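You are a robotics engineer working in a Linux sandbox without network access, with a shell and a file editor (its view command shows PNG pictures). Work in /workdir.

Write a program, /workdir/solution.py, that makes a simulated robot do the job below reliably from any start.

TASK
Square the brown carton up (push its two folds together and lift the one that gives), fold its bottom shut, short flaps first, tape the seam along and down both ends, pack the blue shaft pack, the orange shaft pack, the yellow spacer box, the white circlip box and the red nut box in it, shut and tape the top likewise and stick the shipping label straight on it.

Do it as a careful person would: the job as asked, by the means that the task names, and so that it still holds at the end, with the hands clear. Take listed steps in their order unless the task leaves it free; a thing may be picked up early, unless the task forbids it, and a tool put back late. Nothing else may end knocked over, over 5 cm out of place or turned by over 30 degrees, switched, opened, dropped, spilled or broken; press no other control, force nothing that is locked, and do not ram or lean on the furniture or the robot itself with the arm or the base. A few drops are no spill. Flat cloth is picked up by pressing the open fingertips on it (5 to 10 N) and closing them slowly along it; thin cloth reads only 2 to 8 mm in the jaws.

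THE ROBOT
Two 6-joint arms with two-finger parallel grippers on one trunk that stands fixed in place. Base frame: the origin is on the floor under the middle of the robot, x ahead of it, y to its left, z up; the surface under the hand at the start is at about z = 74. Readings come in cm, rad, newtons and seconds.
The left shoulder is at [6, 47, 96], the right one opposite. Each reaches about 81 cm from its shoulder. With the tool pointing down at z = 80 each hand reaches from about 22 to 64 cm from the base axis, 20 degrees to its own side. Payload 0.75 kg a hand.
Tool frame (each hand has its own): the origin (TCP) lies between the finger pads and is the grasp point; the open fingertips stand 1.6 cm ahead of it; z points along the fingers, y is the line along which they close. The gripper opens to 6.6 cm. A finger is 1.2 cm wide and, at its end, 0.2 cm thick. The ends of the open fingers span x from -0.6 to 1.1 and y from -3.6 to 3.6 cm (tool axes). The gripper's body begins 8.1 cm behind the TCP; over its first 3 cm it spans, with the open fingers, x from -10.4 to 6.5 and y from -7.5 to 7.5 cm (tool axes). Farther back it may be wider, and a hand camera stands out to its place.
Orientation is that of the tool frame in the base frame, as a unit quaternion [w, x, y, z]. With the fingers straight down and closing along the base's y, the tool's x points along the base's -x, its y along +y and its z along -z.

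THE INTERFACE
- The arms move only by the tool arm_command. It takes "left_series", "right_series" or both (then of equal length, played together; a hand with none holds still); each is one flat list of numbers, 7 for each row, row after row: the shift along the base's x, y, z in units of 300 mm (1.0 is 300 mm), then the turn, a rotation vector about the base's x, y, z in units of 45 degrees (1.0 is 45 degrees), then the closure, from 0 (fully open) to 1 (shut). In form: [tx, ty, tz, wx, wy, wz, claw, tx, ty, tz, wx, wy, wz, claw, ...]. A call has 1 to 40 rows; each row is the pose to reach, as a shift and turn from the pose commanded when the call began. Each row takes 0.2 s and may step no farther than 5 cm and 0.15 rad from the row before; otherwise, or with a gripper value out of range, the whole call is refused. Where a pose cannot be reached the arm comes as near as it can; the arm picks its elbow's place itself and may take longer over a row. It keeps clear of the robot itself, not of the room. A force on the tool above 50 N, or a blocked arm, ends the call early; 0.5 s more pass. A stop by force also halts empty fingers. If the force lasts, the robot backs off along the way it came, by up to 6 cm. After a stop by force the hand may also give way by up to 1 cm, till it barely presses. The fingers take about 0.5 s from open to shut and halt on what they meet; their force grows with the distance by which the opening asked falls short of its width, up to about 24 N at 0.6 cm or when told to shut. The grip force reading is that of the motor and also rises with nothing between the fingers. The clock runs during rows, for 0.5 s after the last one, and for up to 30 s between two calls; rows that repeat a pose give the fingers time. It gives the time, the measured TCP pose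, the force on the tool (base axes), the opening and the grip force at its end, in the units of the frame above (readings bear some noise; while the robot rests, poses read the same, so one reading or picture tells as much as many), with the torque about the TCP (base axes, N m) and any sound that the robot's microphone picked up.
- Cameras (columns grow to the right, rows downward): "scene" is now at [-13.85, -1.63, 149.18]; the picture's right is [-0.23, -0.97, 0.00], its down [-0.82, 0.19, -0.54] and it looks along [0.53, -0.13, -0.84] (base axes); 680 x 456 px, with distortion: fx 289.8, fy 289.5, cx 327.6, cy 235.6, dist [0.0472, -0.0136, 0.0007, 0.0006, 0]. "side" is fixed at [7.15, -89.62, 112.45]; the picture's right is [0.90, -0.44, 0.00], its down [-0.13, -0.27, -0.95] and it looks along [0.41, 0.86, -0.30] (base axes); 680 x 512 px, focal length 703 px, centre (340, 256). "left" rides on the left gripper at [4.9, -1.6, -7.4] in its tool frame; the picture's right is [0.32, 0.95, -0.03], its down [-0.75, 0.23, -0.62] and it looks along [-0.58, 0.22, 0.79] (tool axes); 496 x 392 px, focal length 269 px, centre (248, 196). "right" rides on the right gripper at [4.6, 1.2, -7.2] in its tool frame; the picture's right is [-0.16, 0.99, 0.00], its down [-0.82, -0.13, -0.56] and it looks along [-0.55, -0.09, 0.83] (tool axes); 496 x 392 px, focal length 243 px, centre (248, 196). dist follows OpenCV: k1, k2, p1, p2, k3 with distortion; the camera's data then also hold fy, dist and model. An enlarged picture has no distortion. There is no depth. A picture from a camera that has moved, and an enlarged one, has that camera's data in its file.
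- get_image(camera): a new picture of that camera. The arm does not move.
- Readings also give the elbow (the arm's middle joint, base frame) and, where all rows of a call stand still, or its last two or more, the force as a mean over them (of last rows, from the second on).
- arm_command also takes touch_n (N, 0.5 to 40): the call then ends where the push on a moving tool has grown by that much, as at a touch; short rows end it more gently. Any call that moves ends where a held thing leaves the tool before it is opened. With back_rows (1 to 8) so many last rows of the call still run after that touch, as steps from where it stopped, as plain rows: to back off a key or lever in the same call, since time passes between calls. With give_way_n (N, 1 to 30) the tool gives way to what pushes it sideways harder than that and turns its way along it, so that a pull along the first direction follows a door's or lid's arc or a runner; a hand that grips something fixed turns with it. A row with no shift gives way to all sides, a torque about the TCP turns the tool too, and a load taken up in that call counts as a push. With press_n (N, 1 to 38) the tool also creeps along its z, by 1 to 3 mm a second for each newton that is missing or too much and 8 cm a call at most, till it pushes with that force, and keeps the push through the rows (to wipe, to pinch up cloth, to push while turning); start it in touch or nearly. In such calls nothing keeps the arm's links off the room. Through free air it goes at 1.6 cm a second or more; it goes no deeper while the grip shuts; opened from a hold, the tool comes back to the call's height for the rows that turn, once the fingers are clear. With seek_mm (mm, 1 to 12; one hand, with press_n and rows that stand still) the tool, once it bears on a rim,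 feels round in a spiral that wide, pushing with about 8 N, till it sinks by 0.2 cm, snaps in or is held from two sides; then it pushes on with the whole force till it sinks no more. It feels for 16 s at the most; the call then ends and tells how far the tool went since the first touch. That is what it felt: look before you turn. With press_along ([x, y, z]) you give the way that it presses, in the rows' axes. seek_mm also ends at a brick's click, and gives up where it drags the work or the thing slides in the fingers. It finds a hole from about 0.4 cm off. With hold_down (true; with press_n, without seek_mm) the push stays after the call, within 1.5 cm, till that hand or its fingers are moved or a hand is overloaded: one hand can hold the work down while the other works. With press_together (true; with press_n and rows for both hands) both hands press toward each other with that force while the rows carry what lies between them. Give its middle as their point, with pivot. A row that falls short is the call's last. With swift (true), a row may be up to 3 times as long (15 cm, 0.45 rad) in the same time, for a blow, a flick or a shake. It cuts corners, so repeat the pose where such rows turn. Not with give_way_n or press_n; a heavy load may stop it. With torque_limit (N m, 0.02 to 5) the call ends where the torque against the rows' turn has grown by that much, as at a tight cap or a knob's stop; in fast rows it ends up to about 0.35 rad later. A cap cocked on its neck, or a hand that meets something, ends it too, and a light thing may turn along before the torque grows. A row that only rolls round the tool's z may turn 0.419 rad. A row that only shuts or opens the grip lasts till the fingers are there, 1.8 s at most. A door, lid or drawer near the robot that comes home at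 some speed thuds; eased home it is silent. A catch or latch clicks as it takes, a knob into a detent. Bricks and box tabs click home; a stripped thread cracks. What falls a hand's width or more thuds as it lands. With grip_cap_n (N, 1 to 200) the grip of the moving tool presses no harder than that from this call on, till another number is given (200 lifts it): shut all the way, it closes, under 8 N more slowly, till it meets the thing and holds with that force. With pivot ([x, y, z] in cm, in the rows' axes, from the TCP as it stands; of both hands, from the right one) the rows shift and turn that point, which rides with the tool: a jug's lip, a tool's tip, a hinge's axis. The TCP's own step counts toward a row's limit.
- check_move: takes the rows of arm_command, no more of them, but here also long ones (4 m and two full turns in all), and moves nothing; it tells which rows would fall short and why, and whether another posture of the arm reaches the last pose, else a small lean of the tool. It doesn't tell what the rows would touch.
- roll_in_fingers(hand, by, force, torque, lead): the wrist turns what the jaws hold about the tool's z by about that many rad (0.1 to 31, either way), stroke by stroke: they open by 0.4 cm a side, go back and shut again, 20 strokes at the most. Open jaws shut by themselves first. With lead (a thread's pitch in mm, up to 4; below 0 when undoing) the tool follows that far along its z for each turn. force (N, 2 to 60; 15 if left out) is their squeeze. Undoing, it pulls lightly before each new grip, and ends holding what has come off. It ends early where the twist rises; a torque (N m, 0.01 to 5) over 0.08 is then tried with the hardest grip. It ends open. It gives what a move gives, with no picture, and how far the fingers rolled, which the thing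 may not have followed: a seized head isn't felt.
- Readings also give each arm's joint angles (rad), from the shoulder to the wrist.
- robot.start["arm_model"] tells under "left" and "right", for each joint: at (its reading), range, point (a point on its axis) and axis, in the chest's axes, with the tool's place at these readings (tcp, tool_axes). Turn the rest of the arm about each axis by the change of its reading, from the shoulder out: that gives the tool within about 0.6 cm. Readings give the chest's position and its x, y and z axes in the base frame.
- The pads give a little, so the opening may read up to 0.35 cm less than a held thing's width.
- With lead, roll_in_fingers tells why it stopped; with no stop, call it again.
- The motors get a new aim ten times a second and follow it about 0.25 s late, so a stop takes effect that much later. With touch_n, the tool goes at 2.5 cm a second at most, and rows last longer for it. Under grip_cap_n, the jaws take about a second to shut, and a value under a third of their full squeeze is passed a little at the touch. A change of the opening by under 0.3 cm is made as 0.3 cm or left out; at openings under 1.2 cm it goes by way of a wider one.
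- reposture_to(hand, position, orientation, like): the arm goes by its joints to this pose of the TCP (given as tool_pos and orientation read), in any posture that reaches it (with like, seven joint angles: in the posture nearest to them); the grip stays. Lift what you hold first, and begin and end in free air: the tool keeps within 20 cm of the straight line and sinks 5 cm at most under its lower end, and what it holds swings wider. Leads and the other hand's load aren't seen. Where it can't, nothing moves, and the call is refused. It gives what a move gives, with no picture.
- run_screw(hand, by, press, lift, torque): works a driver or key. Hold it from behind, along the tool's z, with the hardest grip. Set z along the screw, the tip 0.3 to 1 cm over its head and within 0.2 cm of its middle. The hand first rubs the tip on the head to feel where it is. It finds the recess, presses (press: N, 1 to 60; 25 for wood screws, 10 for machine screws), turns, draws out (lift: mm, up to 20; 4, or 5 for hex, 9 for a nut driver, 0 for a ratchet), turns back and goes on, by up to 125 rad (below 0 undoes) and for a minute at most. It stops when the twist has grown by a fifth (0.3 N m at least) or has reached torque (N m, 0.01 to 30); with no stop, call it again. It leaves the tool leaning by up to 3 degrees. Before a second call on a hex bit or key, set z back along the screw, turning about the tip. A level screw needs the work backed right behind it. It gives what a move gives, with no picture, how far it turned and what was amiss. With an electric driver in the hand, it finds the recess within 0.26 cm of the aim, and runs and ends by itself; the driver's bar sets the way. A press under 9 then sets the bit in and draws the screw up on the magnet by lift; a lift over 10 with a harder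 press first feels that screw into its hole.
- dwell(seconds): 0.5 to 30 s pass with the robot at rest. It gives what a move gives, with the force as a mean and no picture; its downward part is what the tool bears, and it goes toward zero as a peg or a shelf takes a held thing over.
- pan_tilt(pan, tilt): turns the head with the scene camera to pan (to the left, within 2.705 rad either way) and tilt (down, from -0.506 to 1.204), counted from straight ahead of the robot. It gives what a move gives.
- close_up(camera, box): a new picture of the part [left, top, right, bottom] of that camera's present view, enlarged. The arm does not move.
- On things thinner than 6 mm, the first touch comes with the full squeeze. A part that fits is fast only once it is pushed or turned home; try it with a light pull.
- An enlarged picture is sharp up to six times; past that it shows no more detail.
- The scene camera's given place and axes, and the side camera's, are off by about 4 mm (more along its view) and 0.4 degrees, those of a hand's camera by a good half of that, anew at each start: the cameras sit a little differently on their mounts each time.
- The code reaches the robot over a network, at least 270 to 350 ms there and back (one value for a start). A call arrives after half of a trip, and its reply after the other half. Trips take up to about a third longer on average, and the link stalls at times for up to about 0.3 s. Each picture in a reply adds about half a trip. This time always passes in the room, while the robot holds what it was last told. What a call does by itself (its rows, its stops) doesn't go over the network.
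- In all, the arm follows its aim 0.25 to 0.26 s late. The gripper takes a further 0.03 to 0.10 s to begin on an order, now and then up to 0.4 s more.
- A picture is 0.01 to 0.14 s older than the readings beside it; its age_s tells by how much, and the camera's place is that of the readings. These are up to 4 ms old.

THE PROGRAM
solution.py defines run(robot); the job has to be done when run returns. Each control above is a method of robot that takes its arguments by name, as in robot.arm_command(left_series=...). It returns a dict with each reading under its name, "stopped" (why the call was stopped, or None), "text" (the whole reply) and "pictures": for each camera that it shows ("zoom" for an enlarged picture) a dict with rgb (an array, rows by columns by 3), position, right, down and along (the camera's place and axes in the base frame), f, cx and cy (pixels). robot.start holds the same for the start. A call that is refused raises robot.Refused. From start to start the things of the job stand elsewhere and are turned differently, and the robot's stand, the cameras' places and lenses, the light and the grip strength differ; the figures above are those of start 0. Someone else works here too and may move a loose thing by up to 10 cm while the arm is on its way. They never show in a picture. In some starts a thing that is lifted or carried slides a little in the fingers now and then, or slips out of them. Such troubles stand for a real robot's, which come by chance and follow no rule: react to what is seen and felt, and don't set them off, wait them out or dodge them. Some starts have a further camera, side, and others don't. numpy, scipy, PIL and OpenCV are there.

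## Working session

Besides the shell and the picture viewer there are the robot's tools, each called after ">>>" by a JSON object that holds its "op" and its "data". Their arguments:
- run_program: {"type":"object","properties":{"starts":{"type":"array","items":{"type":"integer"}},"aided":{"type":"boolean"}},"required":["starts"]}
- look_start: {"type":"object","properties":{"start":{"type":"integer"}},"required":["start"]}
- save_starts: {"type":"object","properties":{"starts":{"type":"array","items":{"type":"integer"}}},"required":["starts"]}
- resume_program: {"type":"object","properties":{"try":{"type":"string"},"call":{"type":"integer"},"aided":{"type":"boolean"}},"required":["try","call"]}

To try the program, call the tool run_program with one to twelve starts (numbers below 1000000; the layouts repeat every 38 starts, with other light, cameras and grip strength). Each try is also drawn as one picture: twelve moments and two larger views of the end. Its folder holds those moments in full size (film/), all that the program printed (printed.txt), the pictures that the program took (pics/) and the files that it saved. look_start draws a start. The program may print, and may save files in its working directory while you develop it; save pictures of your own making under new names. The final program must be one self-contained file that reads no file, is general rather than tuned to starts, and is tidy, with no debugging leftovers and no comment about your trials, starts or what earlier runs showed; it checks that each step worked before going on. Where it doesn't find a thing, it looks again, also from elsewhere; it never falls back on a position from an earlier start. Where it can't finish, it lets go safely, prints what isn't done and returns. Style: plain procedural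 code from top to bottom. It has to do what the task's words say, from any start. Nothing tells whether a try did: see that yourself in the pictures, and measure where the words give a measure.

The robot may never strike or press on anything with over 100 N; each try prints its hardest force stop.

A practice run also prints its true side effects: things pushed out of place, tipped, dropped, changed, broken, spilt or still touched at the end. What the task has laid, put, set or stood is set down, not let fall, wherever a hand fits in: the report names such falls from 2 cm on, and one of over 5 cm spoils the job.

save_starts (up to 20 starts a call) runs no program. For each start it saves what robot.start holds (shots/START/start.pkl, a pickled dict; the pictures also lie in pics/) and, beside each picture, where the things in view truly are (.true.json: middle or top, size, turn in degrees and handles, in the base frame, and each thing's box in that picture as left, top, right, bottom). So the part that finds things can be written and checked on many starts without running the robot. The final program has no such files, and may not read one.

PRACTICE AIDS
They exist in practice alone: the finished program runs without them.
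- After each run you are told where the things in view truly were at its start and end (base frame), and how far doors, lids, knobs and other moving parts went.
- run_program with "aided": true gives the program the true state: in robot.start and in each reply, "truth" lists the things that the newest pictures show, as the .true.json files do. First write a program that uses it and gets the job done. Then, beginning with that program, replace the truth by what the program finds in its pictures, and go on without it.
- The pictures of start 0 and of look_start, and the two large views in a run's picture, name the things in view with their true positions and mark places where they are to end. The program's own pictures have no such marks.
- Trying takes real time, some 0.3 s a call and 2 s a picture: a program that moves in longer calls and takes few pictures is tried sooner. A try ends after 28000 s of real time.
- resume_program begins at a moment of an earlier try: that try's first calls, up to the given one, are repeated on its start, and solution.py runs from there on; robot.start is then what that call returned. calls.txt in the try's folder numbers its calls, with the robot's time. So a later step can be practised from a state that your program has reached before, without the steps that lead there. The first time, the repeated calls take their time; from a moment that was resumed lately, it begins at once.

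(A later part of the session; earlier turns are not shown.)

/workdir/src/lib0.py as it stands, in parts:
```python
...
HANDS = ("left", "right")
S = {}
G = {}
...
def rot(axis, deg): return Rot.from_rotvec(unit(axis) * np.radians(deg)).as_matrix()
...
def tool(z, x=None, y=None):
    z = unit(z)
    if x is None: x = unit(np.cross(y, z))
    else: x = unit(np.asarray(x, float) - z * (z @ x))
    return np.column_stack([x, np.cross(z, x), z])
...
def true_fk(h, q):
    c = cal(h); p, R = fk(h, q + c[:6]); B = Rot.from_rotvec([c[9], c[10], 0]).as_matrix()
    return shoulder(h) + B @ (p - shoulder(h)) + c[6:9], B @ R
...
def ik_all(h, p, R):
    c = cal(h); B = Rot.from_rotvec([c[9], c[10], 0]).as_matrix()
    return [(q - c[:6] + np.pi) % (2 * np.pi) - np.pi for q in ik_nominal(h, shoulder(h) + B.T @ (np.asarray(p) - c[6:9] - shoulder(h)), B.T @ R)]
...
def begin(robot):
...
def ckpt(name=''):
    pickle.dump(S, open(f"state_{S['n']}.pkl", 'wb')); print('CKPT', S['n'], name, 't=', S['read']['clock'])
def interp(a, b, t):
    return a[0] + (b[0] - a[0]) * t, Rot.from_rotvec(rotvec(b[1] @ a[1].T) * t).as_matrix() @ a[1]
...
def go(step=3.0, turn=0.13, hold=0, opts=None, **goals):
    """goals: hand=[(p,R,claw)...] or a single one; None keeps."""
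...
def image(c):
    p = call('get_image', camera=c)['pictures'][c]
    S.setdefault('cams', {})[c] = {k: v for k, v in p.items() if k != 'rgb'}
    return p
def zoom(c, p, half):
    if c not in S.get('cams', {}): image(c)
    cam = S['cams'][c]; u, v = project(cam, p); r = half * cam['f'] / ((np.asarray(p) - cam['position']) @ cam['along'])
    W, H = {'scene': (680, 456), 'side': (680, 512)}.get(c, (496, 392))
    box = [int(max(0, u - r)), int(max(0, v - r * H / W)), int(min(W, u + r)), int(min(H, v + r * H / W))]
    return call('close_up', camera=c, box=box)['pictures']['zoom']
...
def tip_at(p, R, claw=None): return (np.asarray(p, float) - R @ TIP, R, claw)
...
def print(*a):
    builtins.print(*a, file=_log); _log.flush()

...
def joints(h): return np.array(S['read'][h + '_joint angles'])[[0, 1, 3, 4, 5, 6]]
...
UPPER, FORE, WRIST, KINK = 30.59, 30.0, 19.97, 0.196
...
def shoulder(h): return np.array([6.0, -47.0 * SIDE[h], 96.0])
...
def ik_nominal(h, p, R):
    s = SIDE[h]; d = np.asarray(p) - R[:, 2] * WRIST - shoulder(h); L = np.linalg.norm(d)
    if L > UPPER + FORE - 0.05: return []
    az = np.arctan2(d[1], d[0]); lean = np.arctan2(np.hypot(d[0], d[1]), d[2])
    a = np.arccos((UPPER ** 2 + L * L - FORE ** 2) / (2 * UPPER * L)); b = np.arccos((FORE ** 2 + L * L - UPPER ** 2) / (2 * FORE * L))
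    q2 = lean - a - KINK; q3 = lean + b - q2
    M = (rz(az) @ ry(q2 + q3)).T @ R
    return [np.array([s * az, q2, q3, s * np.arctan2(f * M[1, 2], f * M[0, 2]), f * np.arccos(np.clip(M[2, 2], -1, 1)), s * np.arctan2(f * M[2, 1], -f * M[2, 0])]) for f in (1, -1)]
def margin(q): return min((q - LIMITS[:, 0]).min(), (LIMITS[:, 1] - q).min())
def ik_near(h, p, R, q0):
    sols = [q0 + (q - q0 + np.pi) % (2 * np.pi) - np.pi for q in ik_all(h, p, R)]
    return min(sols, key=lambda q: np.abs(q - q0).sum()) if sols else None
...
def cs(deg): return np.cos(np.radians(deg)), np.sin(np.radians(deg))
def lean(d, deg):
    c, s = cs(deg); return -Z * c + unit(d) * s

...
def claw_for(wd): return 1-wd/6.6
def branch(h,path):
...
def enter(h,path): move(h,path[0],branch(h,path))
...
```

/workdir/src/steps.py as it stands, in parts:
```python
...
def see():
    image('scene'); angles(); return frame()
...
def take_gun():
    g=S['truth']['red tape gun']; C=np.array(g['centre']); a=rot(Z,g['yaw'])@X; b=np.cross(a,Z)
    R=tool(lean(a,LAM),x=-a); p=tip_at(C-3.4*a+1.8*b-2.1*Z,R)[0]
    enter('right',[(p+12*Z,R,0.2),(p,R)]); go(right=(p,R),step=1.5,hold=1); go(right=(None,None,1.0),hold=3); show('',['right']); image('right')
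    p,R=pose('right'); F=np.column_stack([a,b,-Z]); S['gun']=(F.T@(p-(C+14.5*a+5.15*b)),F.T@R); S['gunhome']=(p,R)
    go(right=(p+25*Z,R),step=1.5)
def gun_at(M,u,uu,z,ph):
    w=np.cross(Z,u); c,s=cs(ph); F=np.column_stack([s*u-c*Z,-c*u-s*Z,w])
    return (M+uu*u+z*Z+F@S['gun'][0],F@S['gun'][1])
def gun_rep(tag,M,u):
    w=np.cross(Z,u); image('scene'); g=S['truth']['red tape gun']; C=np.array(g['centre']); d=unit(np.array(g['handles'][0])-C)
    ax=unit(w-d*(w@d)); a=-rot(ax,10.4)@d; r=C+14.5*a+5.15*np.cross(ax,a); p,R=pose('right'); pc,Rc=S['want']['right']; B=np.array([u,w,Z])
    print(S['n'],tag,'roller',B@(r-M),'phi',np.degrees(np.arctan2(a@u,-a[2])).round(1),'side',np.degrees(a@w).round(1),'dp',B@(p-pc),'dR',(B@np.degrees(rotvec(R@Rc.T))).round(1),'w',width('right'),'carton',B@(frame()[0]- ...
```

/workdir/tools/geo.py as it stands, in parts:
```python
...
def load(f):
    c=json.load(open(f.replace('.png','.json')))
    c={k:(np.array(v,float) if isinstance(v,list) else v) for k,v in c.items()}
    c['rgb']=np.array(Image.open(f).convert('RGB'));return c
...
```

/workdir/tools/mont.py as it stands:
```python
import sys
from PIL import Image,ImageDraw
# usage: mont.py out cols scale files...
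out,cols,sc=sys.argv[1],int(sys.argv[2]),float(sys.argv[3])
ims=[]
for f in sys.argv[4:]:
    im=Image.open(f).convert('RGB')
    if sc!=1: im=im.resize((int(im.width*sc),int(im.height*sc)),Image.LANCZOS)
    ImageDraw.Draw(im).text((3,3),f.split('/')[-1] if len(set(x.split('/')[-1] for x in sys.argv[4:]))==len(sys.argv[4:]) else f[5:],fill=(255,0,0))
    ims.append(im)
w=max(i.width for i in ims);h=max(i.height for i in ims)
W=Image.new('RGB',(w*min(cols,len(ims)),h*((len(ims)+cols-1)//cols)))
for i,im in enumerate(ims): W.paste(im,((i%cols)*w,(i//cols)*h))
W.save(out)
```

```bash
cd /workdir && cat src/steps.py exp/e34.py; cat exp/e23.py exp/e24.py
```

```text
SG={'left':1,'right':-1}
def see():
    image('scene'); angles(); return frame()
def turn_one(M1,yaw):
    M,u,w=see()
    def hold(M,u,up,claw):
        w=np.cross(Z,u); return tip_at(M+13.7*u+(9+up)*Z,tool(lean(w,15),x=-w),claw)
    enter('right',[hold(M,u,7,0.2),hold(M,u,0,0.2),hold(M1,rot(Z,yaw)@-Y,0,1)])
    go(right=hold(M,u,0,0.2),step=2); go(right=(None,None,1),hold=3)
    y0=np.degrees(np.arctan2(u[0],-u[1])); M1=np.array([M1[0],M1[1],M[2]])
    go(right=[hold(M+(M1-M)*t,rot(Z,y0+(yaw-y0)*t)@-Y,0.3,1) for t in np.linspace(0,1,7)],step=1.5,turn=0.08); see()
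    go(right=(None,None,0.4),hold=2); go(right=(want('right')+7*Z,))
def shut():
    M,u,w=see()
    def push(h,ang,r,out=0,up=0):
        i=SG[h]*u; R=tool(lean(i,50),x=-Z); c,s=cs(ang)
        return tip_at(M-i*13.7+4.7*Z+r*(c*Z+s*i)+0.6*(s*Z-c*i)-out*i+up*Z,R,0.2)
    def fork(h,ro,wd,up,back=0):
        i=SG[h]*u; o=-SG[h]*w; cd,sd=cs(28); z=cd*i-sd*Z; t=sd*i+cd*Z; c,s=cs(ro); n=c*o+s*t
        R=tool(z,x=s*o-c*t)
        return tip_at(M-(13.7+back)*i+3.2*o+(4.9+1.9+up)*Z+4.5*z+n*wd/2,R,claw_for(wd))
    def both(f,l,**kw): go(**{h:[f(h,*x) for x in l] for h in HANDS},**kw)
    for h in HANDS: enter(h,[push(h,0,13,3),push(h,0,5.5,2),push(h,110,5)]+[fork(h,*x) for x in [(15,6.6,4,6),(15,6.6,-1),(75,6.6,-1),(75,2.5,-1),(75,5,0,8)]])
    both(push,[(0,5.5,2)]); both(push,[(a,5.5) for a in range(0,106,15)]+[(113,5.5)],step=1.2); see()
    both(push,[(80,5.5),(45,5.5),(45,5.5,7)]); M,u,w=see()
    both(fork,[(15,6.6,4,7),(15,6.6,4)]); both(fork,[(15,6.6,-1)],step=1); see()
    both(fork,[(a,6.6,-1) for a in (30,45,60,75)],step=1)
    both(fork,[(75,4,-0.8),(75,2.5,-0.8)],step=0.3,hold=1); show(); see()
    go(left=[fork('left',75,6.6,-0.8)],hold=1); go(left=[fork('left',75,6.6,0.9),fork('left',75,6.6,0.9,8)],step=1.5)
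    M2,u2,w2=see()
    def near(tw,tz,wd,uu=-7):
        R=tool(lean(u2,45),y=w2)
        return tip_at(M2+uu*u2+tw*w2+(5.1+tz)*Z+wd/2*R[:,1]-0.6*R[:,0],R,claw_for(wd))
    go(left=(want('left')+12*Z,)); enter('left',[near(-6,10,6.6),near(-3.4,-1,6.6)]); go(left=near(-6,5,6.6))
    go(left=[near(-4.5,3.6,6.6),near(-3.3,2.2,6.6)],step=1); see()
    go(right=[fork('right',75,4.5,-0.8)],hold=1); go(right=[fork('right',75,4.5,0.2),fork('right',75,4.5,0.8,4),fork('right',75,4.5,1.1,7)],step=1)
    go(left=[near(-2.6,0.5,5.2),near(-2,-1.5,4)],step=0.6,hold=2); show('',['left']); see()
    go(right=(want('right')+10*Z-10*w,))
LAM=33
def take_gun():
    g=S['truth']['red tape gun']; C=np.array(g['centre']); a=rot(Z,g['yaw'])@X; b=np.cross(a,Z)
    R=tool(lean(a,LAM),x=-a); p=tip_at(C-3.4*a+1.8*b-2.1*Z,R)[0]
    enter('right',[(p+12*Z,R,0.2),(p,R)]); go(right=(p,R),step=1.5,hold=1); go(right=(None,None,1.0),hold=3); show('',['right']); image('right')
    p,R=pose('right'); F=np.column_stack([a,b,-Z]); S['gun']=(F.T@(p-(C+14.5*a+5.15*b)),F.T@R); S['gunhome']=(p,R)
    go(right=(p+25*Z,R),step=1.5)
def gun_at(M,u,uu,z,ph):
    w=np.cross(Z,u); c,s=cs(ph); F=np.column_stack([s*u-c*Z,-c*u-s*Z,w])
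    return (M+uu*u+z*Z+F@S['gun'][0],F@S['gun'][1])
def gun_rep(tag,M,u):
    w=np.cross(Z,u); image('scene'); g=S['truth']['red tape gun']; C=np.array(g['centre']); d=unit(np.array(g['handles'][0])-C)
    ax=unit(w-d*(w@d)); a=-rot(ax,10.4)@d; r=C+14.5*a+5.15*np.cross(ax,a); p,R=pose('right'); pc,Rc=S['want']['right']; B=np.array([u,w,Z])
    print(S['n'],tag,'roller',B@(r-M),'phi',np.degrees(np.arctan2(a@u,-a[2])).round(1),'side',np.degrees(a@w).round(1),'dp',B@(p-pc),'dR',(B@np.degrees(rotvec(R@Rc.T))).round(1),'w',width('right'),'carton',B@(frame()[0]-M))
def run(robot):
    begin(robot)
    go(**{h:(None,None,0.5) for h in HANDS},hold=2)
    go(**{h:(want(h)+7*Z,) for h in HANDS}); go(left=([25,25,112],DOWN))
    turn_one([38,-16,87],45); u=rot(Z,45)@-Y; G['dryframe']=(np.array([38,-16,86.9]),u,np.cross(Z,u)); ckpt()
    shut(); ckpt()
    take_gun(); M,u,w=see()
    def gun(*a): return gun_at(M,u,*a)
    enter('right',[gun(20,6,-20),gun(14,0,-25),gun(14,7,-20),gun(-14,6,-10),gun(-15,6,60),gun(-15,0,65)])
    go(right=gun(17.5,0.5,-25),step=1.5); gun_rep('free',M,u); image('side'); ckpt()
def square():
    call('pan_tilt',pan=-0.1,tilt=0.85); image('scene')
    c=S['truth']['brown carton']; C=np.array(c['centre']); C[2]-=0.2
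    u=rot(Z,c['yaw'])@X; w=np.cross(Z,u)
    S.update(C=C,u=u,w=w)
    def RL(t): return tool(lean(u,t),x=u)
    def RR(t): return tool(lean(-u,t),x=-u)
    pl=C-15.0*u; pr=C+31*u
    go(left=[tip_at(pl+12*Z,RL(22),0.5),tip_at(pl+2*Z,RL(22))],right=[tip_at(pr+12*Z,RR(22),0.5),tip_at(pr+2*Z,RR(22))],step=3)
    go(left=tip_at(pl-0.2*Z,RL(22)),right=tip_at(pr-0.2*Z,RR(22)),step=0.6); gap('down')
    zr=tip('right')[2]-C[2]; zl=tip('left')[2]-C[2]
    go(right=tip_at(pr+(zr+0.5)*Z,RR(22)),left=tip_at(pl+(zl+0.1)*Z,RL(22)))
    go(right=(want('right')-2*u,),left=(want('left')+2*u,),step=0.5); gap('push')
    H=C+((tip('right')-C)@u-16.4)*u+(zr+0.23)*Z
    go(right=(want('right')-0.5*u+4*Z,),step=0.5); gap('lift')
    l0,r0=want('left'),want('right'); ckpt()
    for k in range(1,6):
        if wall()>8: break
        go(right=(r0-0.7*k*u,),left=(l0+0.5*k*u,),step=0.5); gap('push')
    else: return
    go(right=(r0,),left=(l0,),step=0.5)
    def arc(ph,dz=0.6):
        c,s=cs(ph); R=RR(22)
        return tip_at(H+u*(16*c-0.4-1.1*max(c,0))+Z*(16-dz)*s-0.6*R[:,0],R)
    l0=want('left')
    go(right=[arc(p) for p in range(20,46,5)],step=1)
    go(right=[arc(p) for p in range(50,76,5)],left=[(l0-u*k/6,) for k in range(6)],step=1); gap('75')
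    l0=tip('left')
    go(left=[tip_at(l0+0.8*Z+0.2*u,RL(22)),tip_at(l0+0.8*Z+0.2*u,RL(32))],step=1)
    go(right=[arc(p,0.8) for p in range(80,91,5)],step=1); gap('90')
    go(left=[(want('left')+1*Z-2*u,),(want('left')+25*Z-12*u,),(want('left')+30*Z-25*u,)])
    if wall()<60: return
    go(right=[arc(p,0.8) for p in range(95,136,5)],step=1); wall()
    go(right=[arc(p,0.2) for p in range(130,104,-5)],step=1)
    go(right=(want('right')+3*Z,)); go(right=(want('right')+10*Z+10*u,)); wall(); ckpt()
    return True
def run(robot):
    begin(robot)
    if not square(): return
    z0=S['C'][2]
    c=S['truth']['brown carton']; u=rot(Z,c['yaw'])@X; w=np.cross(Z,u)
    M=np.array(c['centre'])+8.2*Z+0.8*u
    sg={'left':1,'right':-1}
    def hold(h,M,a,e,d):
        Q=rot(u,a); i=sg[h]*u; co,si=cs(e); R=Q@tool(i*co+w*si,x=-w)
        return tip_at(M+Q@(3.0*Z+0.55*w)-i*(13.9+d+0.6*abs(si)),R,0.15)
    def both(l,**kw): go(**{h:[hold(h,*x) for x in l] for h in HANDS},**kw)
    def sq(): return sum(-(pose(h)[0]-want(h))@u*sg[h] for h in HANDS)/2
    def rep(a): s=sq(); print(a,'sq',s.round(2),'contact',(d+s).round(2)); wall(); return s
    for h in HANDS: move(h,hold(h,M+18*Z,0,22,6),0)
    d=-1.0
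    both([(M,0,22,4),(M,0,22,1)]); both([(M,0,22,d)],step=0.6); d-=1.2-rep('sq')
    both([(M,0,22,d)],step=0.6)
    ckpt()
    M1=np.array([36,M[1]-4,M[2]+8.5])
    both([(M+4*Z,0,22,d),(M1,0,22,d)],step=1.5); rep('lift')
    for a in (30,60,90):
        both([(M1,-a+15,22,d),(M1,-a,22,d)],turn=0.09); s=rep(a)
        if s<0.5: return
        d-=1.2-s
    M2=M1.copy(); M2[2]=z0+13.2
    both([(M2,-90,22,d)],step=1); rep('down')
    both([(M2,-90,22,3)],step=0.7); wall(); image('side')
    ckpt()
def run(robot):
    begin(robot); cal20(); wall()
    z0=S['C'][2]
    c=S['truth']['brown carton']; u=rot(Z,c['yaw'])@X; w=np.cross(Z,u)
    M=np.array(c['centre'])+8.2*Z+0.6*u
    sg={'left':1,'right':-1}
    def hold(h,M,a,back,claw,yaw=0):
        Q=rot(Z,yaw)@rot(u,a); i=sg[h]*u; R=tool(lean(w,62),x=-Z)
        return tip_at(M+Q@(-9.0*w+1.5*Z-i*13.7-R[:,2]*back),Q@R,claw)
    def both(l,**kw): go(**{h:[hold(h,*x) for x in l] for h in HANDS},**kw)
    go(right=(want('right')+12*u+3*Z,))
    for h in HANDS: move(h,hold(h,M+14*Z-sg[h]*6*u,0,8,0.2),0)
    both([(M+6*Z,0,8,0.2),(M,0,6,0.2),(M,0,0,0.2)],step=2)
    both([(M,0,0,1)],hold=3); show('pinch'); wall(); image('side'); ckpt()
    M1=np.array([35,-2,M[2]+8.5])
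    both([(M+4*Z,0,0,1),(M+8*Z,-25,0,1),(M1,-50,0,1)],step=1.5,turn=0.09); show(); wall(); image('side')
    both([(M1,-90,0,1,3)],step=1.5,turn=0.09); show(); wall(); image('side')
    M2=M1.copy(); M2[2]=z0+13.2
    both([(M2,-90,0,1,3)],step=1); show(); wall(); image('side')
    S['M']=M2
    ckpt()
```

View /workdir/start0/pics/000_scene.png

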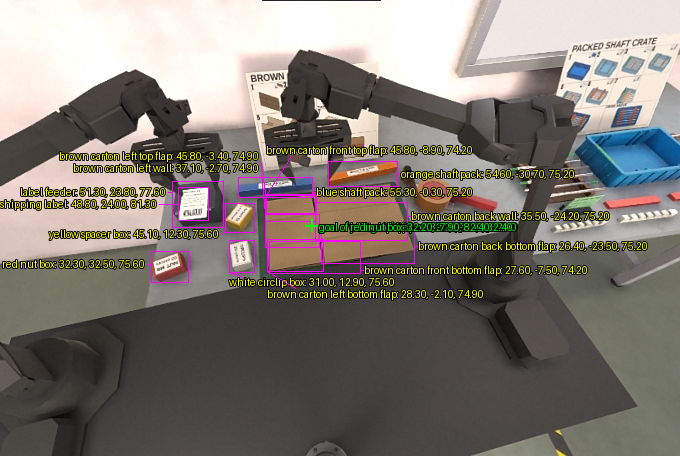

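View /workdir/v/lay.png

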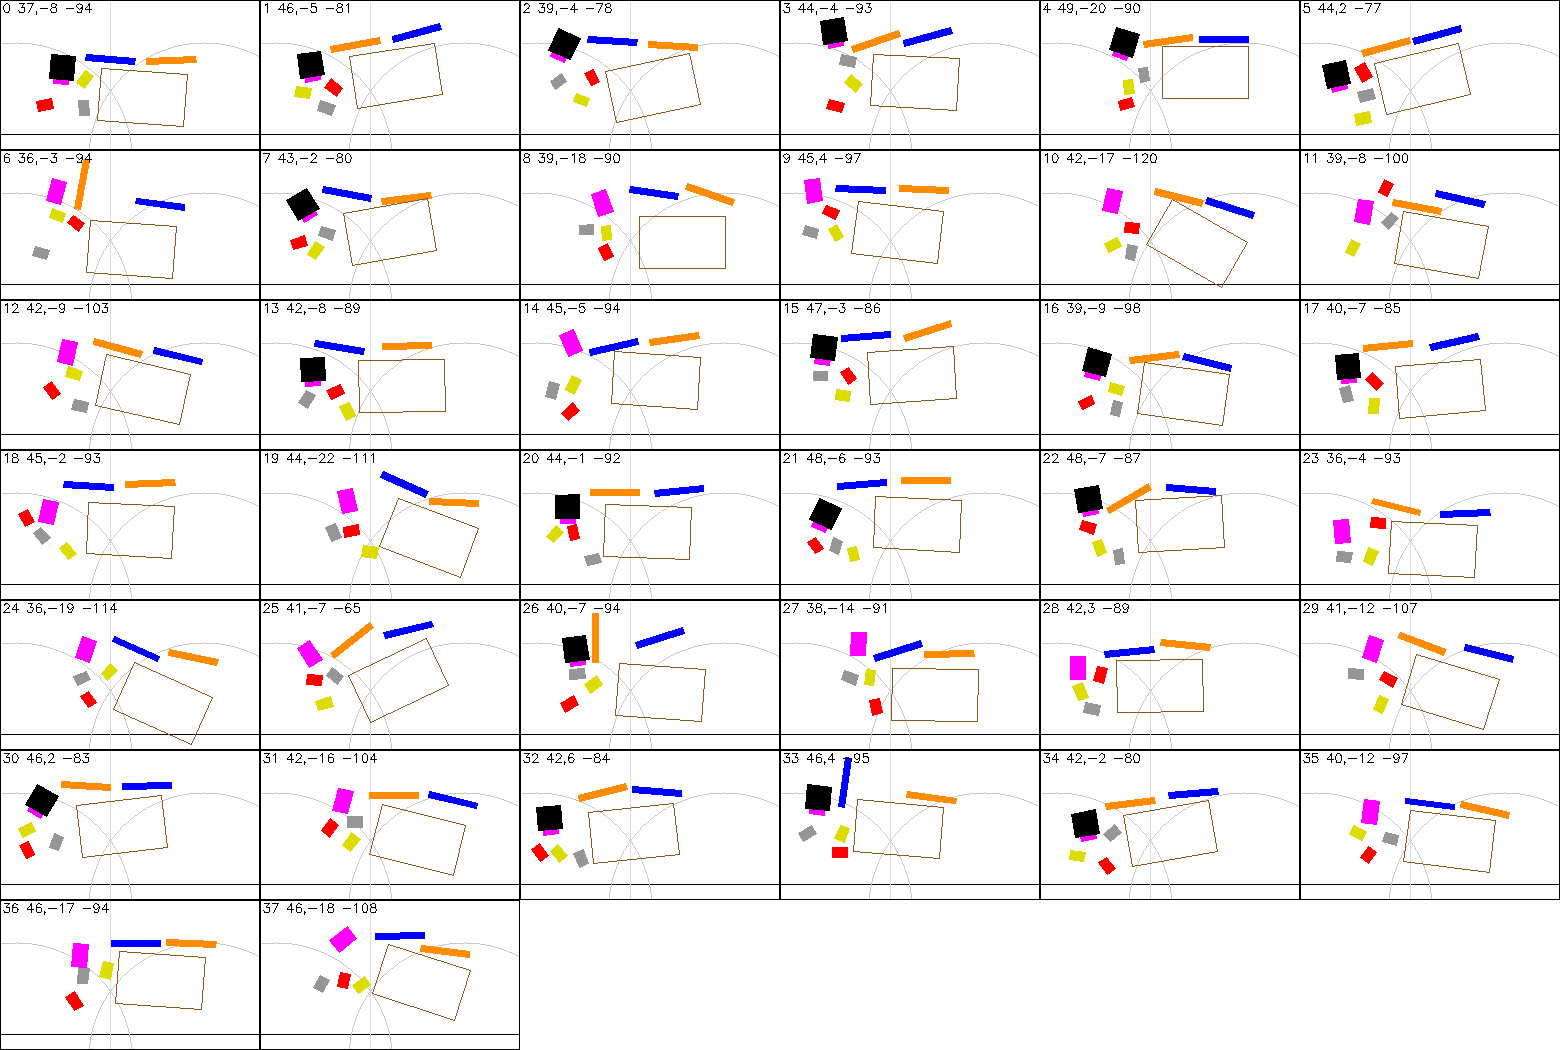

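```bash
cd /workdir && cat tools/dry.py tools/mk.py tools/last.sh; ls runs | tail -5
```

```text
# dry-run of solution.py with an ideal kinematic robot (reach checks only)
import sys,pickle,json,glob,os,numpy as np,importlib.util
os.makedirs('/tmp/dry',exist_ok=True); os.chdir('/tmp/dry')
sp=importlib.util.spec_from_file_location('sol','/workdir/solution.py');m=importlib.util.module_from_spec(sp);sp.loader.exec_module(m)
s=int(sys.argv[1]); st=pickle.load(open(f'/workdir/shots/{s}/start.pkl','rb'))
st['truth']=[] if m.STATE else [t for f in glob.glob(f'/workdir/shots/{s}/pics/*.true.json') for t in json.load(open(f))['things']]
class Rb:
    start=st
    def rd(s): return dict(m.S['read'],text='',stopped=None,pictures=dict(st['pictures'],zoom=st['pictures']['side']))
    def arm_command(s,**kw):
        r=s.rd()
        for h in m.HANDS:
            if h+'_series' in kw:
                p0,R0=m.S['cmd'][h];q=m.joints(h)
                for row in np.array(kw[h+'_series']).reshape(-1,7):
                    p=p0+row[:3]*30;R=m.Rot.from_rotvec(row[3:6]*np.pi/4).as_matrix()@R0;q=m.ik_near(h,p,R,q)
                r[h+'_tool_pos']=list(p);r[h+'_orientation']=m.to_quat(R);r[h+'_joint angles']=list(np.insert(q,2,0))
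                if len(sys.argv)>2: print(m.S['n']+1,h,p,q)
        return r
    def __getattr__(s,n): return lambda **kw:s.rd()
m.run(Rb()); print('dry ok')
import sys,base64,glob
# mk.py exp.py [run call]
st=''
if len(sys.argv)>2:
    f=glob.glob(f'/workdir/runs/{sys.argv[2]}*/**/state_{sys.argv[3]}.pkl',recursive=True)[0]
    st=base64.b64encode(open(f,'rb').read()).decode()
open('/workdir/solution.py','w').write(open('/workdir/src/lib0.py').read()+open('/workdir/src/steps.py').read()+f'\nSTATE={st!r}\n'+open(sys.argv[1]).read()+'''
_run=run
def run(robot):
    import traceback
    try: _run(robot)
    except Exception as e:
        print('CRASH',str(e)[:250],[f.lineno for f in traceback.extract_tb(e.__traceback__)])
        if 'Rb' in str(type(robot)): raise
''')
#!/bin/bash
# last.sh [cols scale pattern ntail]
R=$(ls -d /workdir/runs/* | tail -1); R=${R#/workdir/}; cd /workdir; echo $R
cut -c1-330 $R/log.txt | sed "s/'[a-z]*[BT]': -\?0\.[0-9],\? \?//g" | sed 's/ T=\[[^]]*\]//'; tail -5 $R/printed.txt
if [ -n "$1" ]; then python3 tools/mont.py v/a.png $1 $2 $(ls $R/pics/*.png | grep -v /000_ | grep -E "$3" | tail -${4:-12}); fi
038_start20
039_start20
040_start20
041_start20
042_start20
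```

```bash
cd /workdir && sed -i 's/turn_one(\[38,-16,87\],45); u=rot(Z,45)@-Y; G\[.dryframe.\]=(np.array(\[38,-16,86.9\])/turn_one([37,-16,87],40); u=rot(Z,40)@-Y; G["dryframe"]=(np.array([37,-16,86.9])/' exp/e34.py && sed -i 's/push(h,0,13,3)/push(h,0,11,2)/' src/steps.py && python3 tools/mk.py exp/e34.py 030 59 && python3 tools/dry.py 20 2>&1 | tail -3; tail -3 /tmp/dry/log.txt
```

```text
    if q1 is None or margin(q1) < 0.02: raise RuntimeError(f'unreachable {h} row {k}/{n} {p} {q1} from {q}')
                                        ^^^^^^^^^^^^^^^^^^^^^^^^^^^^^^^^^^^^^^^^^^^^^^^^^^^^^^^^^^^^^^^^^^^^
RuntimeError: unreachable right row 34/37 [ 49.55 -26.84 104.8 ] [ 0.13  0.6   0.98 -2.27 -1.87  1.11] from [ 0.13  0.59  0.99 -2.21 -1.79  1.08]
  ! 72 ['']
goj right [ 0.44  0.12  1.48  0.07  1.28 -0.25] [ 0.11  0.62  0.96 -2.36 -1.99  1.17]
CRASH unreachable right row 34/37 [ 49.55 -26.84 104.8 ] [ 0.13  0.6   0.98 -2.27 -1.87  1.11] from [ 0.13  0.59  0.99 -2.21 -1.79  1.08] [318, 309, 272, 241, 220, 195, 122, 75]
```

```bash
cd /workdir && cat > tools/scan.py <<'E'
import os,sys,numpy as np
os.makedirs('/tmp/dry',exist_ok=True); os.chdir('/tmp/dry')
STATE=''
exec(open('/workdir/src/lib0.py').read()); print=builtins.print
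SG={'left':1,'right':-1}
def pm(h,path,n=6,info=False):
    best=(-9,None)
    for f,q in enumerate(ik_nominal(h,*path[0][:2])):
        m=(margin(q),0,q)
        for k,(a,b) in enumerate(zip(path,path[1:])):
            for t in np.linspace(0,1,n):
                p,R=interp(a,b,t); q1=ik_near(h,p,R,q)
                if q1 is None: return (-9,k) if info else -9
                wr=p-R[:,2]*WRIST; far=(59.5-np.linalg.norm(wr-shoulder(h)))/10
                plat=max(wr[2]-93.5,wr[0]-26)/10
                q=q1; v=min(margin(q),far,plat)
                if v<m[0]: m=(v,k,q,far,plat,f)
        if m[0]>best[0]: best=m
    return best if info else best[0]
E
cat > /tmp/s1.py <<'E'
exec(open('/workdir/tools/scan.py').read())
def paths(M,u):
    w=np.cross(Z,u)
    def push(h,ang,r,out=0,up=0):
        i=SG[h]*u; R=tool(lean(i,50),x=-Z); c,s=cs(ang)
        return tip_at(M-i*13.7+4.7*Z+r*(c*Z+s*i)+0.6*(s*Z-c*i)-out*i+up*Z,R,0.2)
    def fork(h,ro,wd,up,back=0,sg=1):
        i=SG[h]*u; o=-SG[h]*w*sg; cd,sd=cs(28); z=cd*i-sd*Z; t=sd*i+cd*Z; c,s=cs(ro); n=c*o+s*t
        R=tool(z,x=s*o-c*t)
        return tip_at(M-(13.7+back)*i+3.2*o+(4.9+1.9+up)*Z+4.5*z+n*wd/2,R,claw_for(wd))
    out=[]
    for h in HANDS:
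        out.append(pm(h,[push(h,0,11,2),push(h,0,5.5,2),push(h,110,5)]))
        for sg in (1,-1): out.append(pm(h,[fork(h,*x,sg) for x in [(15,6.6,4,6),(15,6.6,-1,0),(75,6.6,-1,0),(75,2.5,-1,0),(75,5,0,7)]]))
    return out
for yaw in (0,20,30,40):
  for x in (35,40):
    for y in (-6,-12,-18,-24):
        print(yaw,x,y,np.array(paths(np.array([x,y,86.9]),rot(Z,yaw)@-Y)))
E
python3 /tmp/s1.py
```

```text
0 35 -6 [0.87 0.82 0.74 0.94 0.68 0.65]
0 35 -12 [0.75 0.82 0.64 0.87 0.56 0.59]
0 35 -18 [0.61 0.69 0.51 0.75 0.43 0.56]
0 35 -24 [0.43 0.55 0.35 0.61 0.31 0.58]
0 40 -6 [0.77 0.82 0.62 0.94 0.64 0.82]
0 40 -12 [0.65 0.73 0.52 0.88 0.53 0.77]
0 40 -18 [0.51 0.61 0.38 0.75 0.41 0.74]
0 40 -24 [0.18 0.46 0.05 0.63 0.3  0.67]
20 35 -6 [0.89 0.69 0.78 0.71 0.35 0.79]
20 35 -12 [0.85 0.82 0.82 0.62 0.27 0.68]
20 35 -18 [0.71 0.75 0.71 0.51 0.17 0.57]
20 35 -24 [0.53 0.34 0.57 0.41 0.07 0.46]
20 40 -6 [0.91 0.8  0.83 0.64 0.27 0.74]
20 40 -12 [0.78 0.82 0.75 0.56 0.19 0.64]
20 40 -18 [0.63 0.64 0.63 0.46 0.1  0.53]
20 40 -24 [0.45 0.53 0.48 0.36 0.01 0.43]
30 35 -6 [0.87 0.71 0.69 0.54 0.17 0.63]
30 35 -12 [0.86 0.82 0.82 0.46 0.1  0.54]
30 35 -18 [0.7  0.7  0.75 0.38 0.02 0.44]
30 35 -24 [ 0.52  0.53  0.6   0.29 -0.07  0.34]
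30 40 -6 [0.93 0.78 0.81 0.36 0.01 0.56]
30 40 -12 [ 0.8   0.81  0.81  0.37 -0.02  0.48]
30 40 -18 [ 0.64  0.66  0.68  0.3  -0.09  0.38]
30 40 -24 [ 0.46  0.49  0.3   0.21 -0.18  0.29]
40 35 -6 [ 0.91  0.81  0.7   0.31 -0.08  0.46]
40 35 -12 [ 0.83  0.77  0.82  0.29 -0.1   0.38]
40 35 -18 [ 0.67  0.61  0.73  0.22 -0.16  0.3 ]
40 35 -24 [ 0.47  0.42  0.57  0.15 -0.23  0.21]
40 40 -6 [ 0.92  0.82  0.78 -9.   -9.    0.36]
40 40 -12 [ 0.78  0.74  0.82 -0.01 -9.    0.29]
40 40 -18 [ 0.62  0.58  0.68  0.06 -9.    0.22]
40 40 -24 [ 0.41  0.38  0.52  0.01 -9.    0.13]
```

```bash
cd /workdir && python3 - <<'E'
s=open('src/steps.py').read()
s=s.replace("o=-SG[h]*w; cd","o=SG[h]*w; cd")
s=s.replace("R=tool(lean(u2,45),y=w2)\n        return tip_at(M2+uu*u2+tw*w2+(5.1+tz)*Z+wd/2*R[:,1]-0.6*R[:,0],R,claw_for(wd))","R=tool(lean(u2,45),y=w2)\n        return tip_at(M2+uu*u2-tw*w2+(5.1+tz)*Z-wd/2*R[:,1]-0.6*R[:,0],R,claw_for(wd))")
open('src/steps.py','w').write(s)
E
python3 tools/mk.py exp/e34.py 030 59 && python3 tools/dry.py 20 2>&1 | tail -1; tail -3 /tmp/dry/log.txt
```

```text
dry ok
  ! 106 ['']
107 free roller [ 36.71   3.61 -17.98] phi 67.7 side 50.4 dp [0.11 0.09 0.09] dR [ 0.4  0.2 -0.6] w 0.25 carton [0. 0. 0.]
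CKPT 108  t= 97.9
```

>>> {"op": "resume_program", "data": {"try": "030_start20", "call": 59, "aided": true}}

```text
start 20: the program ran to its end; ended at 181 s after 40 calls; force stops 0; side effects: ct carton back bottom is still touched; ct carton front bottom is still touched; picture: runs/043_start20/film.png
truly, at the start (base frame, cm): brown carton middle [44.3, -0.7, 74.1], turned -92.0 degrees; blue shaft pack middle [64.3, -24.6, 75.1], turned -84.0 degrees; brown carton inside top [39.8, -0.5, 82.2], turned -92.0 degrees; orange shaft pack middle [63.7, 7.4, 75.1], turned -90.0 degrees; yellow spacer box middle [42.9, 37.6, 75.4], turned 138.0 degrees; white circlip box middle [30.3, 18.5, 75.4], turned 103.0 degrees; red nut box middle [43.8, 28.4, 75.4], turned 12.0 degrees; shipping label middle [54.1, 31.2, 81.2], turned -89.0 degrees; brown carton left bottom flap middle [35.8, 5.2, 74.7], turned to 0.0 degrees (shut 90.0, open 0.0); label feeder middle [56.7, 31.2, 77.4], turned -89.0 degrees; brown carton left wall middle [44.5, 4.8, 74.7], turned to 2.0 degrees (shut 90.0, open 0.0); brown carton front bottom flap middle [35.2, -0.3, 74.1], turned to 0.0 degrees (shut 90.0, open 0.0); brown carton back bottom flap middle [34.6, -16.3, 75.0], turned to 0.0 degrees (shut 90.0, open 0.0); brown carton left top flap middle [53.2, 4.5, 74.7], turned to 0.0 degrees (shut 90.0, open 0.0); brown carton back wall middle [43.7, -16.6, 75.0], turned to 178.0 degrees (shut 90.0, open 0.0); brown carton front top flap middle [53.4, -1.0, 74.1], turned to 0.0 degrees (shut 90.0, open 0.0)
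truly, at the end (base frame, cm): brown carton middle [30.7, -23.0, 87.0], turned -49.0 degrees; blue shaft pack middle [64.3, -24.6, 75.1], turned -84.0 degrees; brown carton inside top [36.8, -17.6, 91.5], turned -49.0 degrees; orange shaft pack middle [63.7, 7.4, 75.1], turned -90.0 degrees; yellow spacer box middle [42.9, 37.6, 75.4], turned 138.0 degrees; white circlip box middle [29.9, 20.1, 75.4], turned 108.0 degrees; red nut box middle [43.8, 28.4, 75.4], turned 12.0 degrees; shipping label middle [54.1, 31.2, 81.2], turned -89.0 degrees; brown carton left bottom flap middle [30.5, -10.3, 91.7], turned to 89.7 degrees (shut 90.0, open 0.0); brown carton back bottom flap middle [39.8, -14.8, 92.1], turned to 89.6 degrees (shut 90.0, open 0.0); red tape gun middle [50.4, -44.9, 76.6], turned 3.0 degrees; brown carton left wall middle [27.8, -7.3, 87.0], turned to 90.3 degrees (shut 90.0, open 0.0); brown carton front bottom flap middle [33.7, -20.3, 92.1], turned to 90.0 degrees (shut 90.0, open 0.0); brown carton back wall middle [42.9, -12.1, 87.0], turned to 89.7 degrees (shut 90.0, open 0.0); brown carton left top flap middle [27.8, -7.3, 78.3], turned to 0.0 degrees (shut 90.0, open 0.0); brown carton right bottom flap middle [43.1, -24.8, 91.7], turned to 89.7 degrees (shut 90.0, open 0.0)
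truly, parts that move: brown carton left bottom flap turns from 90 (shut) to 0 (open) degrees: 0 at the start, -0.4 to 113.9 on the way, 89.7 at the end; brown carton left wall turns from 90 (shut) to 0 (open) degrees: 2 at the start, 2 to 92.3 on the way, 90.3 at the end; brown carton front bottom flap turns from 90 (shut) to 0 (open) degrees: 0 at the start, 0 to 90 on the way, 90 at the end; brown carton back bottom flap turns from 90 (shut) to 0 (open) degrees: 0 at the start, 0 to 89.6 on the way, 89.6 at the end; brown carton left top flap turns from 90 (shut) to 0 (open) degrees: 0 at the start, 0 to 0 on the way, 0 at the end; brown carton back wall turns from 90 (shut) to 0 (open) degrees: 178 at the start, 87.7 to 178 on the way, 89.7 at the end; brown carton front top flap turns from 90 (shut) to 0 (open) degrees: 0 at the start, 0 to 0.2 on the way, 0.2 at the end; brown carton right bottom flap turns from 90 (shut) to 0 (open) degrees: -0.2 at the start, -0.5 to 115.3 on the way, 89.7 at the end
```

```bash
cd /workdir && tools/last.sh 3 0.8 'scene|side' 9
```

```text
runs/043_start20
63  carton [27.2, -1.9, 86.8] -90.0 89  {'backwall': 90.9, 'leftwall': 89.1, 'rightwall': 89.1}
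goj right [0.65 0.59 0.83 0.34 2.09 0.77] [ 0.92  0.12  1.5  -0.2   1.37  0.95]
68  carton [30.7, -21.3, 87.0] -49.0 89  {'backwall': 91.1, 'rightwall': 88.9}
CKPT 70  t= 121.1
71  carton [31.0, -21.4, 87.0] -49.0 90  {'backwall': 91.2, 'rightwall': 88.8}
goj left [ 0.83 -0.23  1.62  0.08  1.74  0.83] [ 1.3   0.15  1.69 -0.59  0.58  0.87]
goj right [ 0.44  0.12  1.48  0.07  1.28 -0.25] [ 0.12  0.66  0.89  0.79  2.03 -1.96]
76  carton [31.2, -21.6, 87.0] -48.0 90  {'backwall': 91.7, 'leftB': 113.9, 'leftwall': 88.3, 'rightB': 115.3, 'rightwall': 88.3}
78  carton [31.2, -21.6, 87.0] -48.0 90  {'leftB': 60.5, 'leftwall': 88.2, 'rightB': 61.0, 'rightwall': 88.2}
81  carton [31.2, -21.5, 87.0] -48.0 90  {'backwall': 92.0, 'leftB': 101.4, 'leftwall': 88.0, 'rightB': 103.8, 'rightwall': 88.0}
83  l p=[33.4  -6.46 94.16] dp=[ 0.64 -0.11  1.4 ] dR=[-1.5 -1.2  0.4] F=[ 7.5 -6.8  8.5] w=2.44 g=2.4
83  r p=[ 41.77 -25.63  93.9 ] dp=[-0.21  0.79  1.14] dR=[ 1.3 -0.2  0.7] F=[-18.1   1.9  15.7] w=2.37 g=0.0
84  carton [31.4, -21.1, 87.0] -53.0 90  {'backB': 67.9, 'backwall': 87.7, 'frontB': 70.3, 'leftB': 89.2, 'leftwall': 92.3, 'rightB': 92.9, 'rightwall': 92.3}
87  carton [31.4, -21.6, 87.1] -51.0 90  {'backB': 34.0, 'backwall': 88.2, 'frontB': 70.2, 'leftB': 88.2, 'leftwall': 91.8, 'rightB': 93.3, 'rightwall': 91.8}
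goj left [ 1.25  0.03  1.81 -0.94  0.44 -0.15] [ 1.13  0.45  1.19 -0.19  0.73  0.36]
92  carton [31.3, -21.8, 87.0] -50.0 90  {'backB': 58.8, 'backwall': 89.0, 'frontB': 70.0, 'leftB': 88.4, 'leftwall': 91.0, 'rightB': 93.3, 'rightwall': 91.0}
95  l p=[ 32.76 -10.85  94.5 ] dp=[-0.02 -0.45  2.07] dR=[-2.1 -1.  -0.5] F=[ 2.3 -4.5 14.5] w=4.0 g=0.6
96  carton [30.6, -23.0, 87.0] -49.0 90  {'backB': 86.2, 'backwall': 89.7, 'frontB': 87.9, 'leftB': 89.6, 'leftwall': 90.3, 'rightB': 89.6, 'rightwall': 90.3}
CKPT 97  t= 174.5
goj right [-0.1   0.34  1.48  0.77  2.11 -0.96] [-0.02  0.07  2.27  0.16  0.23 -0.2 ]
  ! 99 ["right hand out of reach, approached as far as the arm can: row 5 (row 5: the arm can't take that pose from this posture; short by 0.5 cm and 0.0 rad)"]
CRASH m can: row 5 (row 5: the arm can't take that pose from this posture; short by 0.5 cm and 0.0 rad)
right joints allow a turn about the tool's z of: [5.236, -1.92]
chest position: [-0.02, 0.01, 96.01]
chest axes: [[1.0, 0.0, 0.0001], [0.0, 1.0, 0.0], [ [318, 310, 292, 122, 103]
```

View /workdir/v/a.png

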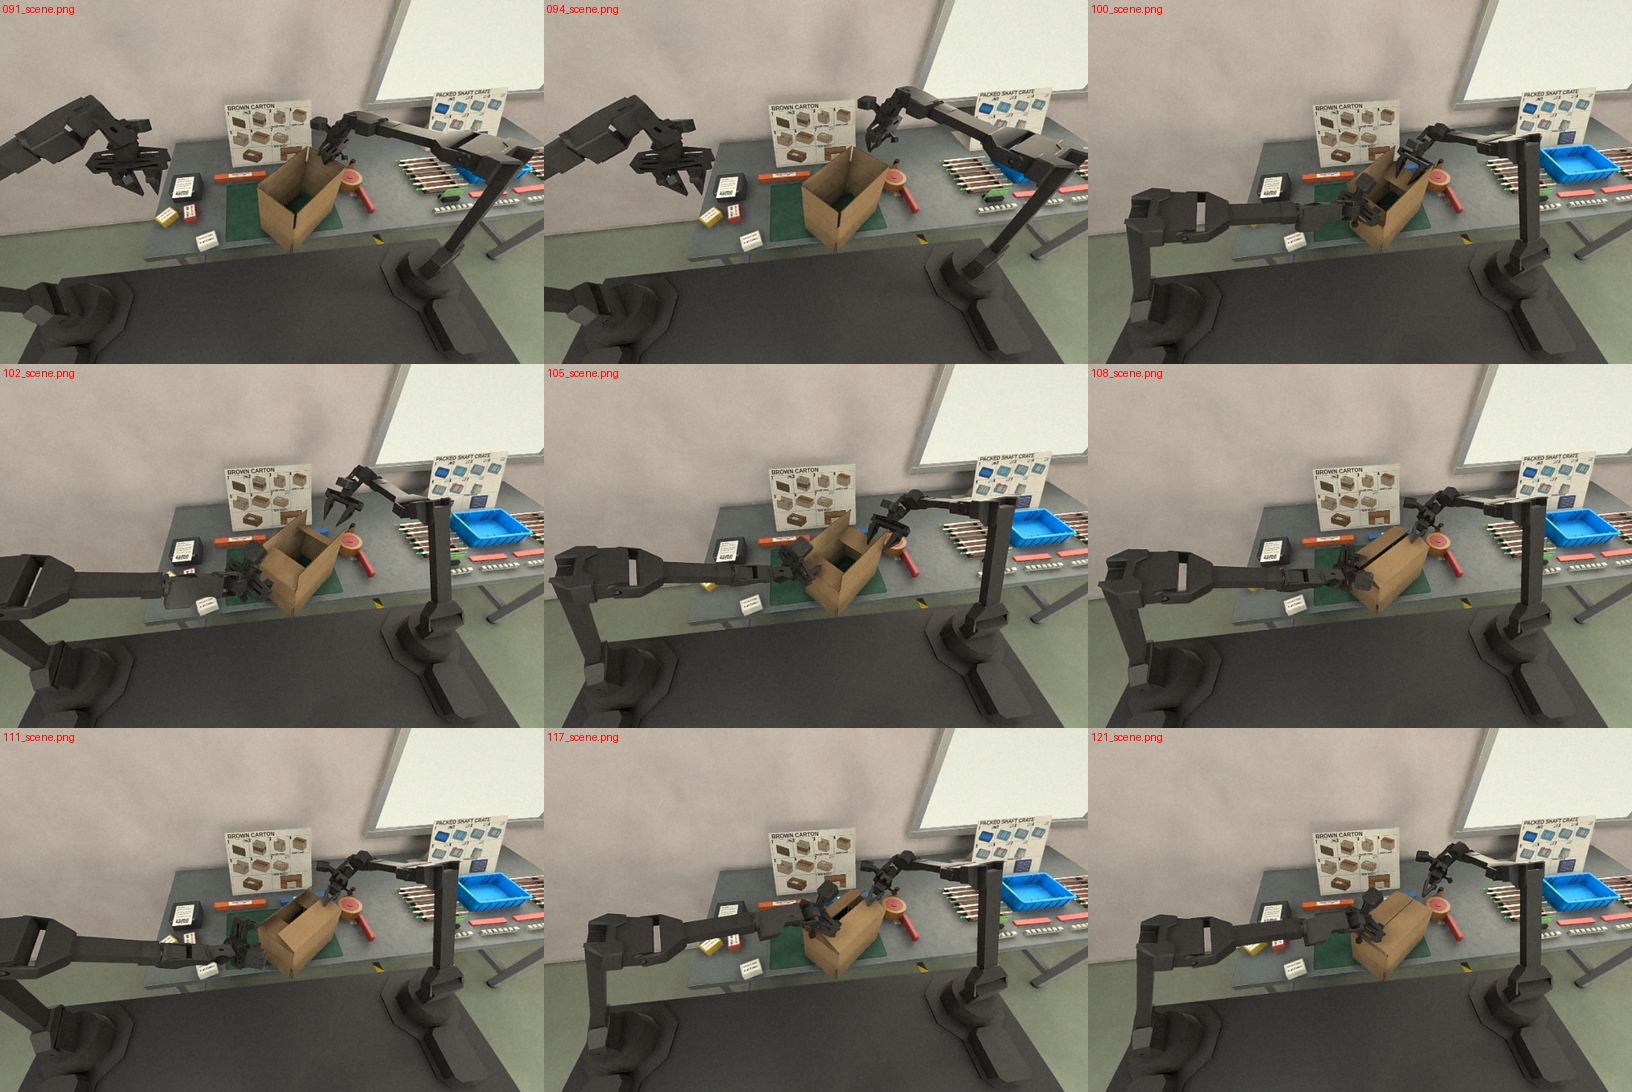

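```bash
cd /workdir && cat >> src/lib0.py <<'E'
def place_arm(h,q,p):
    q=q.copy()
    for i in range(6):
        p0=true_fk(h,q)[0]; J=np.column_stack([(true_fk(h,q+1e-4*np.eye(6)[k])[0]-p0)/1e-4 for k in range(3)])
        q[:3]+=np.linalg.solve(J.T@J+np.eye(3),J.T@(p-p0))
    return q
def swing(h,g,flip=None,step=2.5,**kw):
    p0=S['want'][h][0]; q0=ik_near(h,*S['want'][h],joints(h)); q1=ik_near(h,g[0],g[1],q0) if flip is None else ik_all(h,g[0],g[1])[flip]; print('swing',h,q0,q1)
    n=int(max(np.abs(q1-q0).max()/0.1,np.linalg.norm(g[0]-p0)/step))+1
    return go(**{h:[(*true_fk(h,place_arm(h,q0+(q1-q0)*t,p0+(g[0]-p0)*t)),(list(g)+[None])[2]) for t in np.linspace(0,1,n+1)[1:]]},step=4.5,turn=0.145,**kw)
E
python3 - <<'E'
s=open('/workdir/src/steps.py').read()
s=s.replace("enter('right',[(p+12*Z,R,0.2),(p,R)]); go(right=(p,R),step=1.5,hold=1)","swing('right',(p+12*Z,R,0.2),0); swing('right',(p,R),step=1.5,hold=1)")
s=s.replace("go(right=(p+25*Z,R),step=1.5)","swing('right',(p+12*Z,R),0,step=1.5); go(right=(p+25*Z,R))")
open('/workdir/src/steps.py','w').write(s)
E
cat > exp/e35.py <<'E'
def run(robot):
    begin(robot); u=rot(Z,40)@-Y; G["dryframe"]=(np.array([37,-17,86.9]),u,np.cross(Z,u))
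    take_gun(); M,u,w=see()
    def gun(*a): return gun_at(M,u,*a)
    P=[gun(20,6,-20),gun(14,0,-25),gun(14,7,-20),gun(-14,6,-10),gun(-15,6,60),gun(-15,0,65)]
    swing('right',P[0],branch('right',P))
    go(right=gun(17.5,0.5,-25),step=1.5); gun_rep('free',M,u); image('side'); S['M']=M; S['u']=u; ckpt()
    for uu in (15,14.2,13.4):
        go(right=gun(uu,0.5,-25),step=0.5); gun_rep('in',M,u)
    for z in (2.5,4.5):
        go(right=gun(13.4,z,-25),step=0.5); gun_rep('up',M,u)
    zoom('side',M+14*u+3*Z,10); ckpt()
E
python3 tools/mk.py exp/e35.py 043 97 && python3 tools/dry.py 20 2>&1 | tail -1; grep swing /tmp/dry/log.txt; python3 - <<'E'
import sys; sys.path.insert(0,'/workdir/tools')
import json,glob,numpy as np
for s in range(38):
    T={t['name']:t for f in glob.glob(f'/workdir/shots/{s}/pics/*.true.json') for t in json.load(open(f))['things']}
    g=T.get('red tape gun')
    if g: print(s,g['centre'][:2],g['yaw'],round(np.degrees(np.arctan2(g['centre'][1]+47,g['centre'][0]-6))),end=' | ')
E
```

```text
dry ok
swing right [-0.1   0.34  1.48  0.77  2.11 -0.96] [-0.02  0.07  2.27  0.16  0.23 -0.2 ]
swing right [-0.02  0.07  2.27  0.16  0.23 -0.2 ] [-0.02  0.45  2.3  -0.17 -0.2   0.12]
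swing right [-0.02  0.45  2.3  -0.17 -0.2   0.12] [-0.03  0.08  2.25  0.16  0.21 -0.19]
swing right [-0.03 -0.15  2.02  0.06  0.67 -0.08] [-0.14  0.16  1.6   1.04  1.05  2.11]
```

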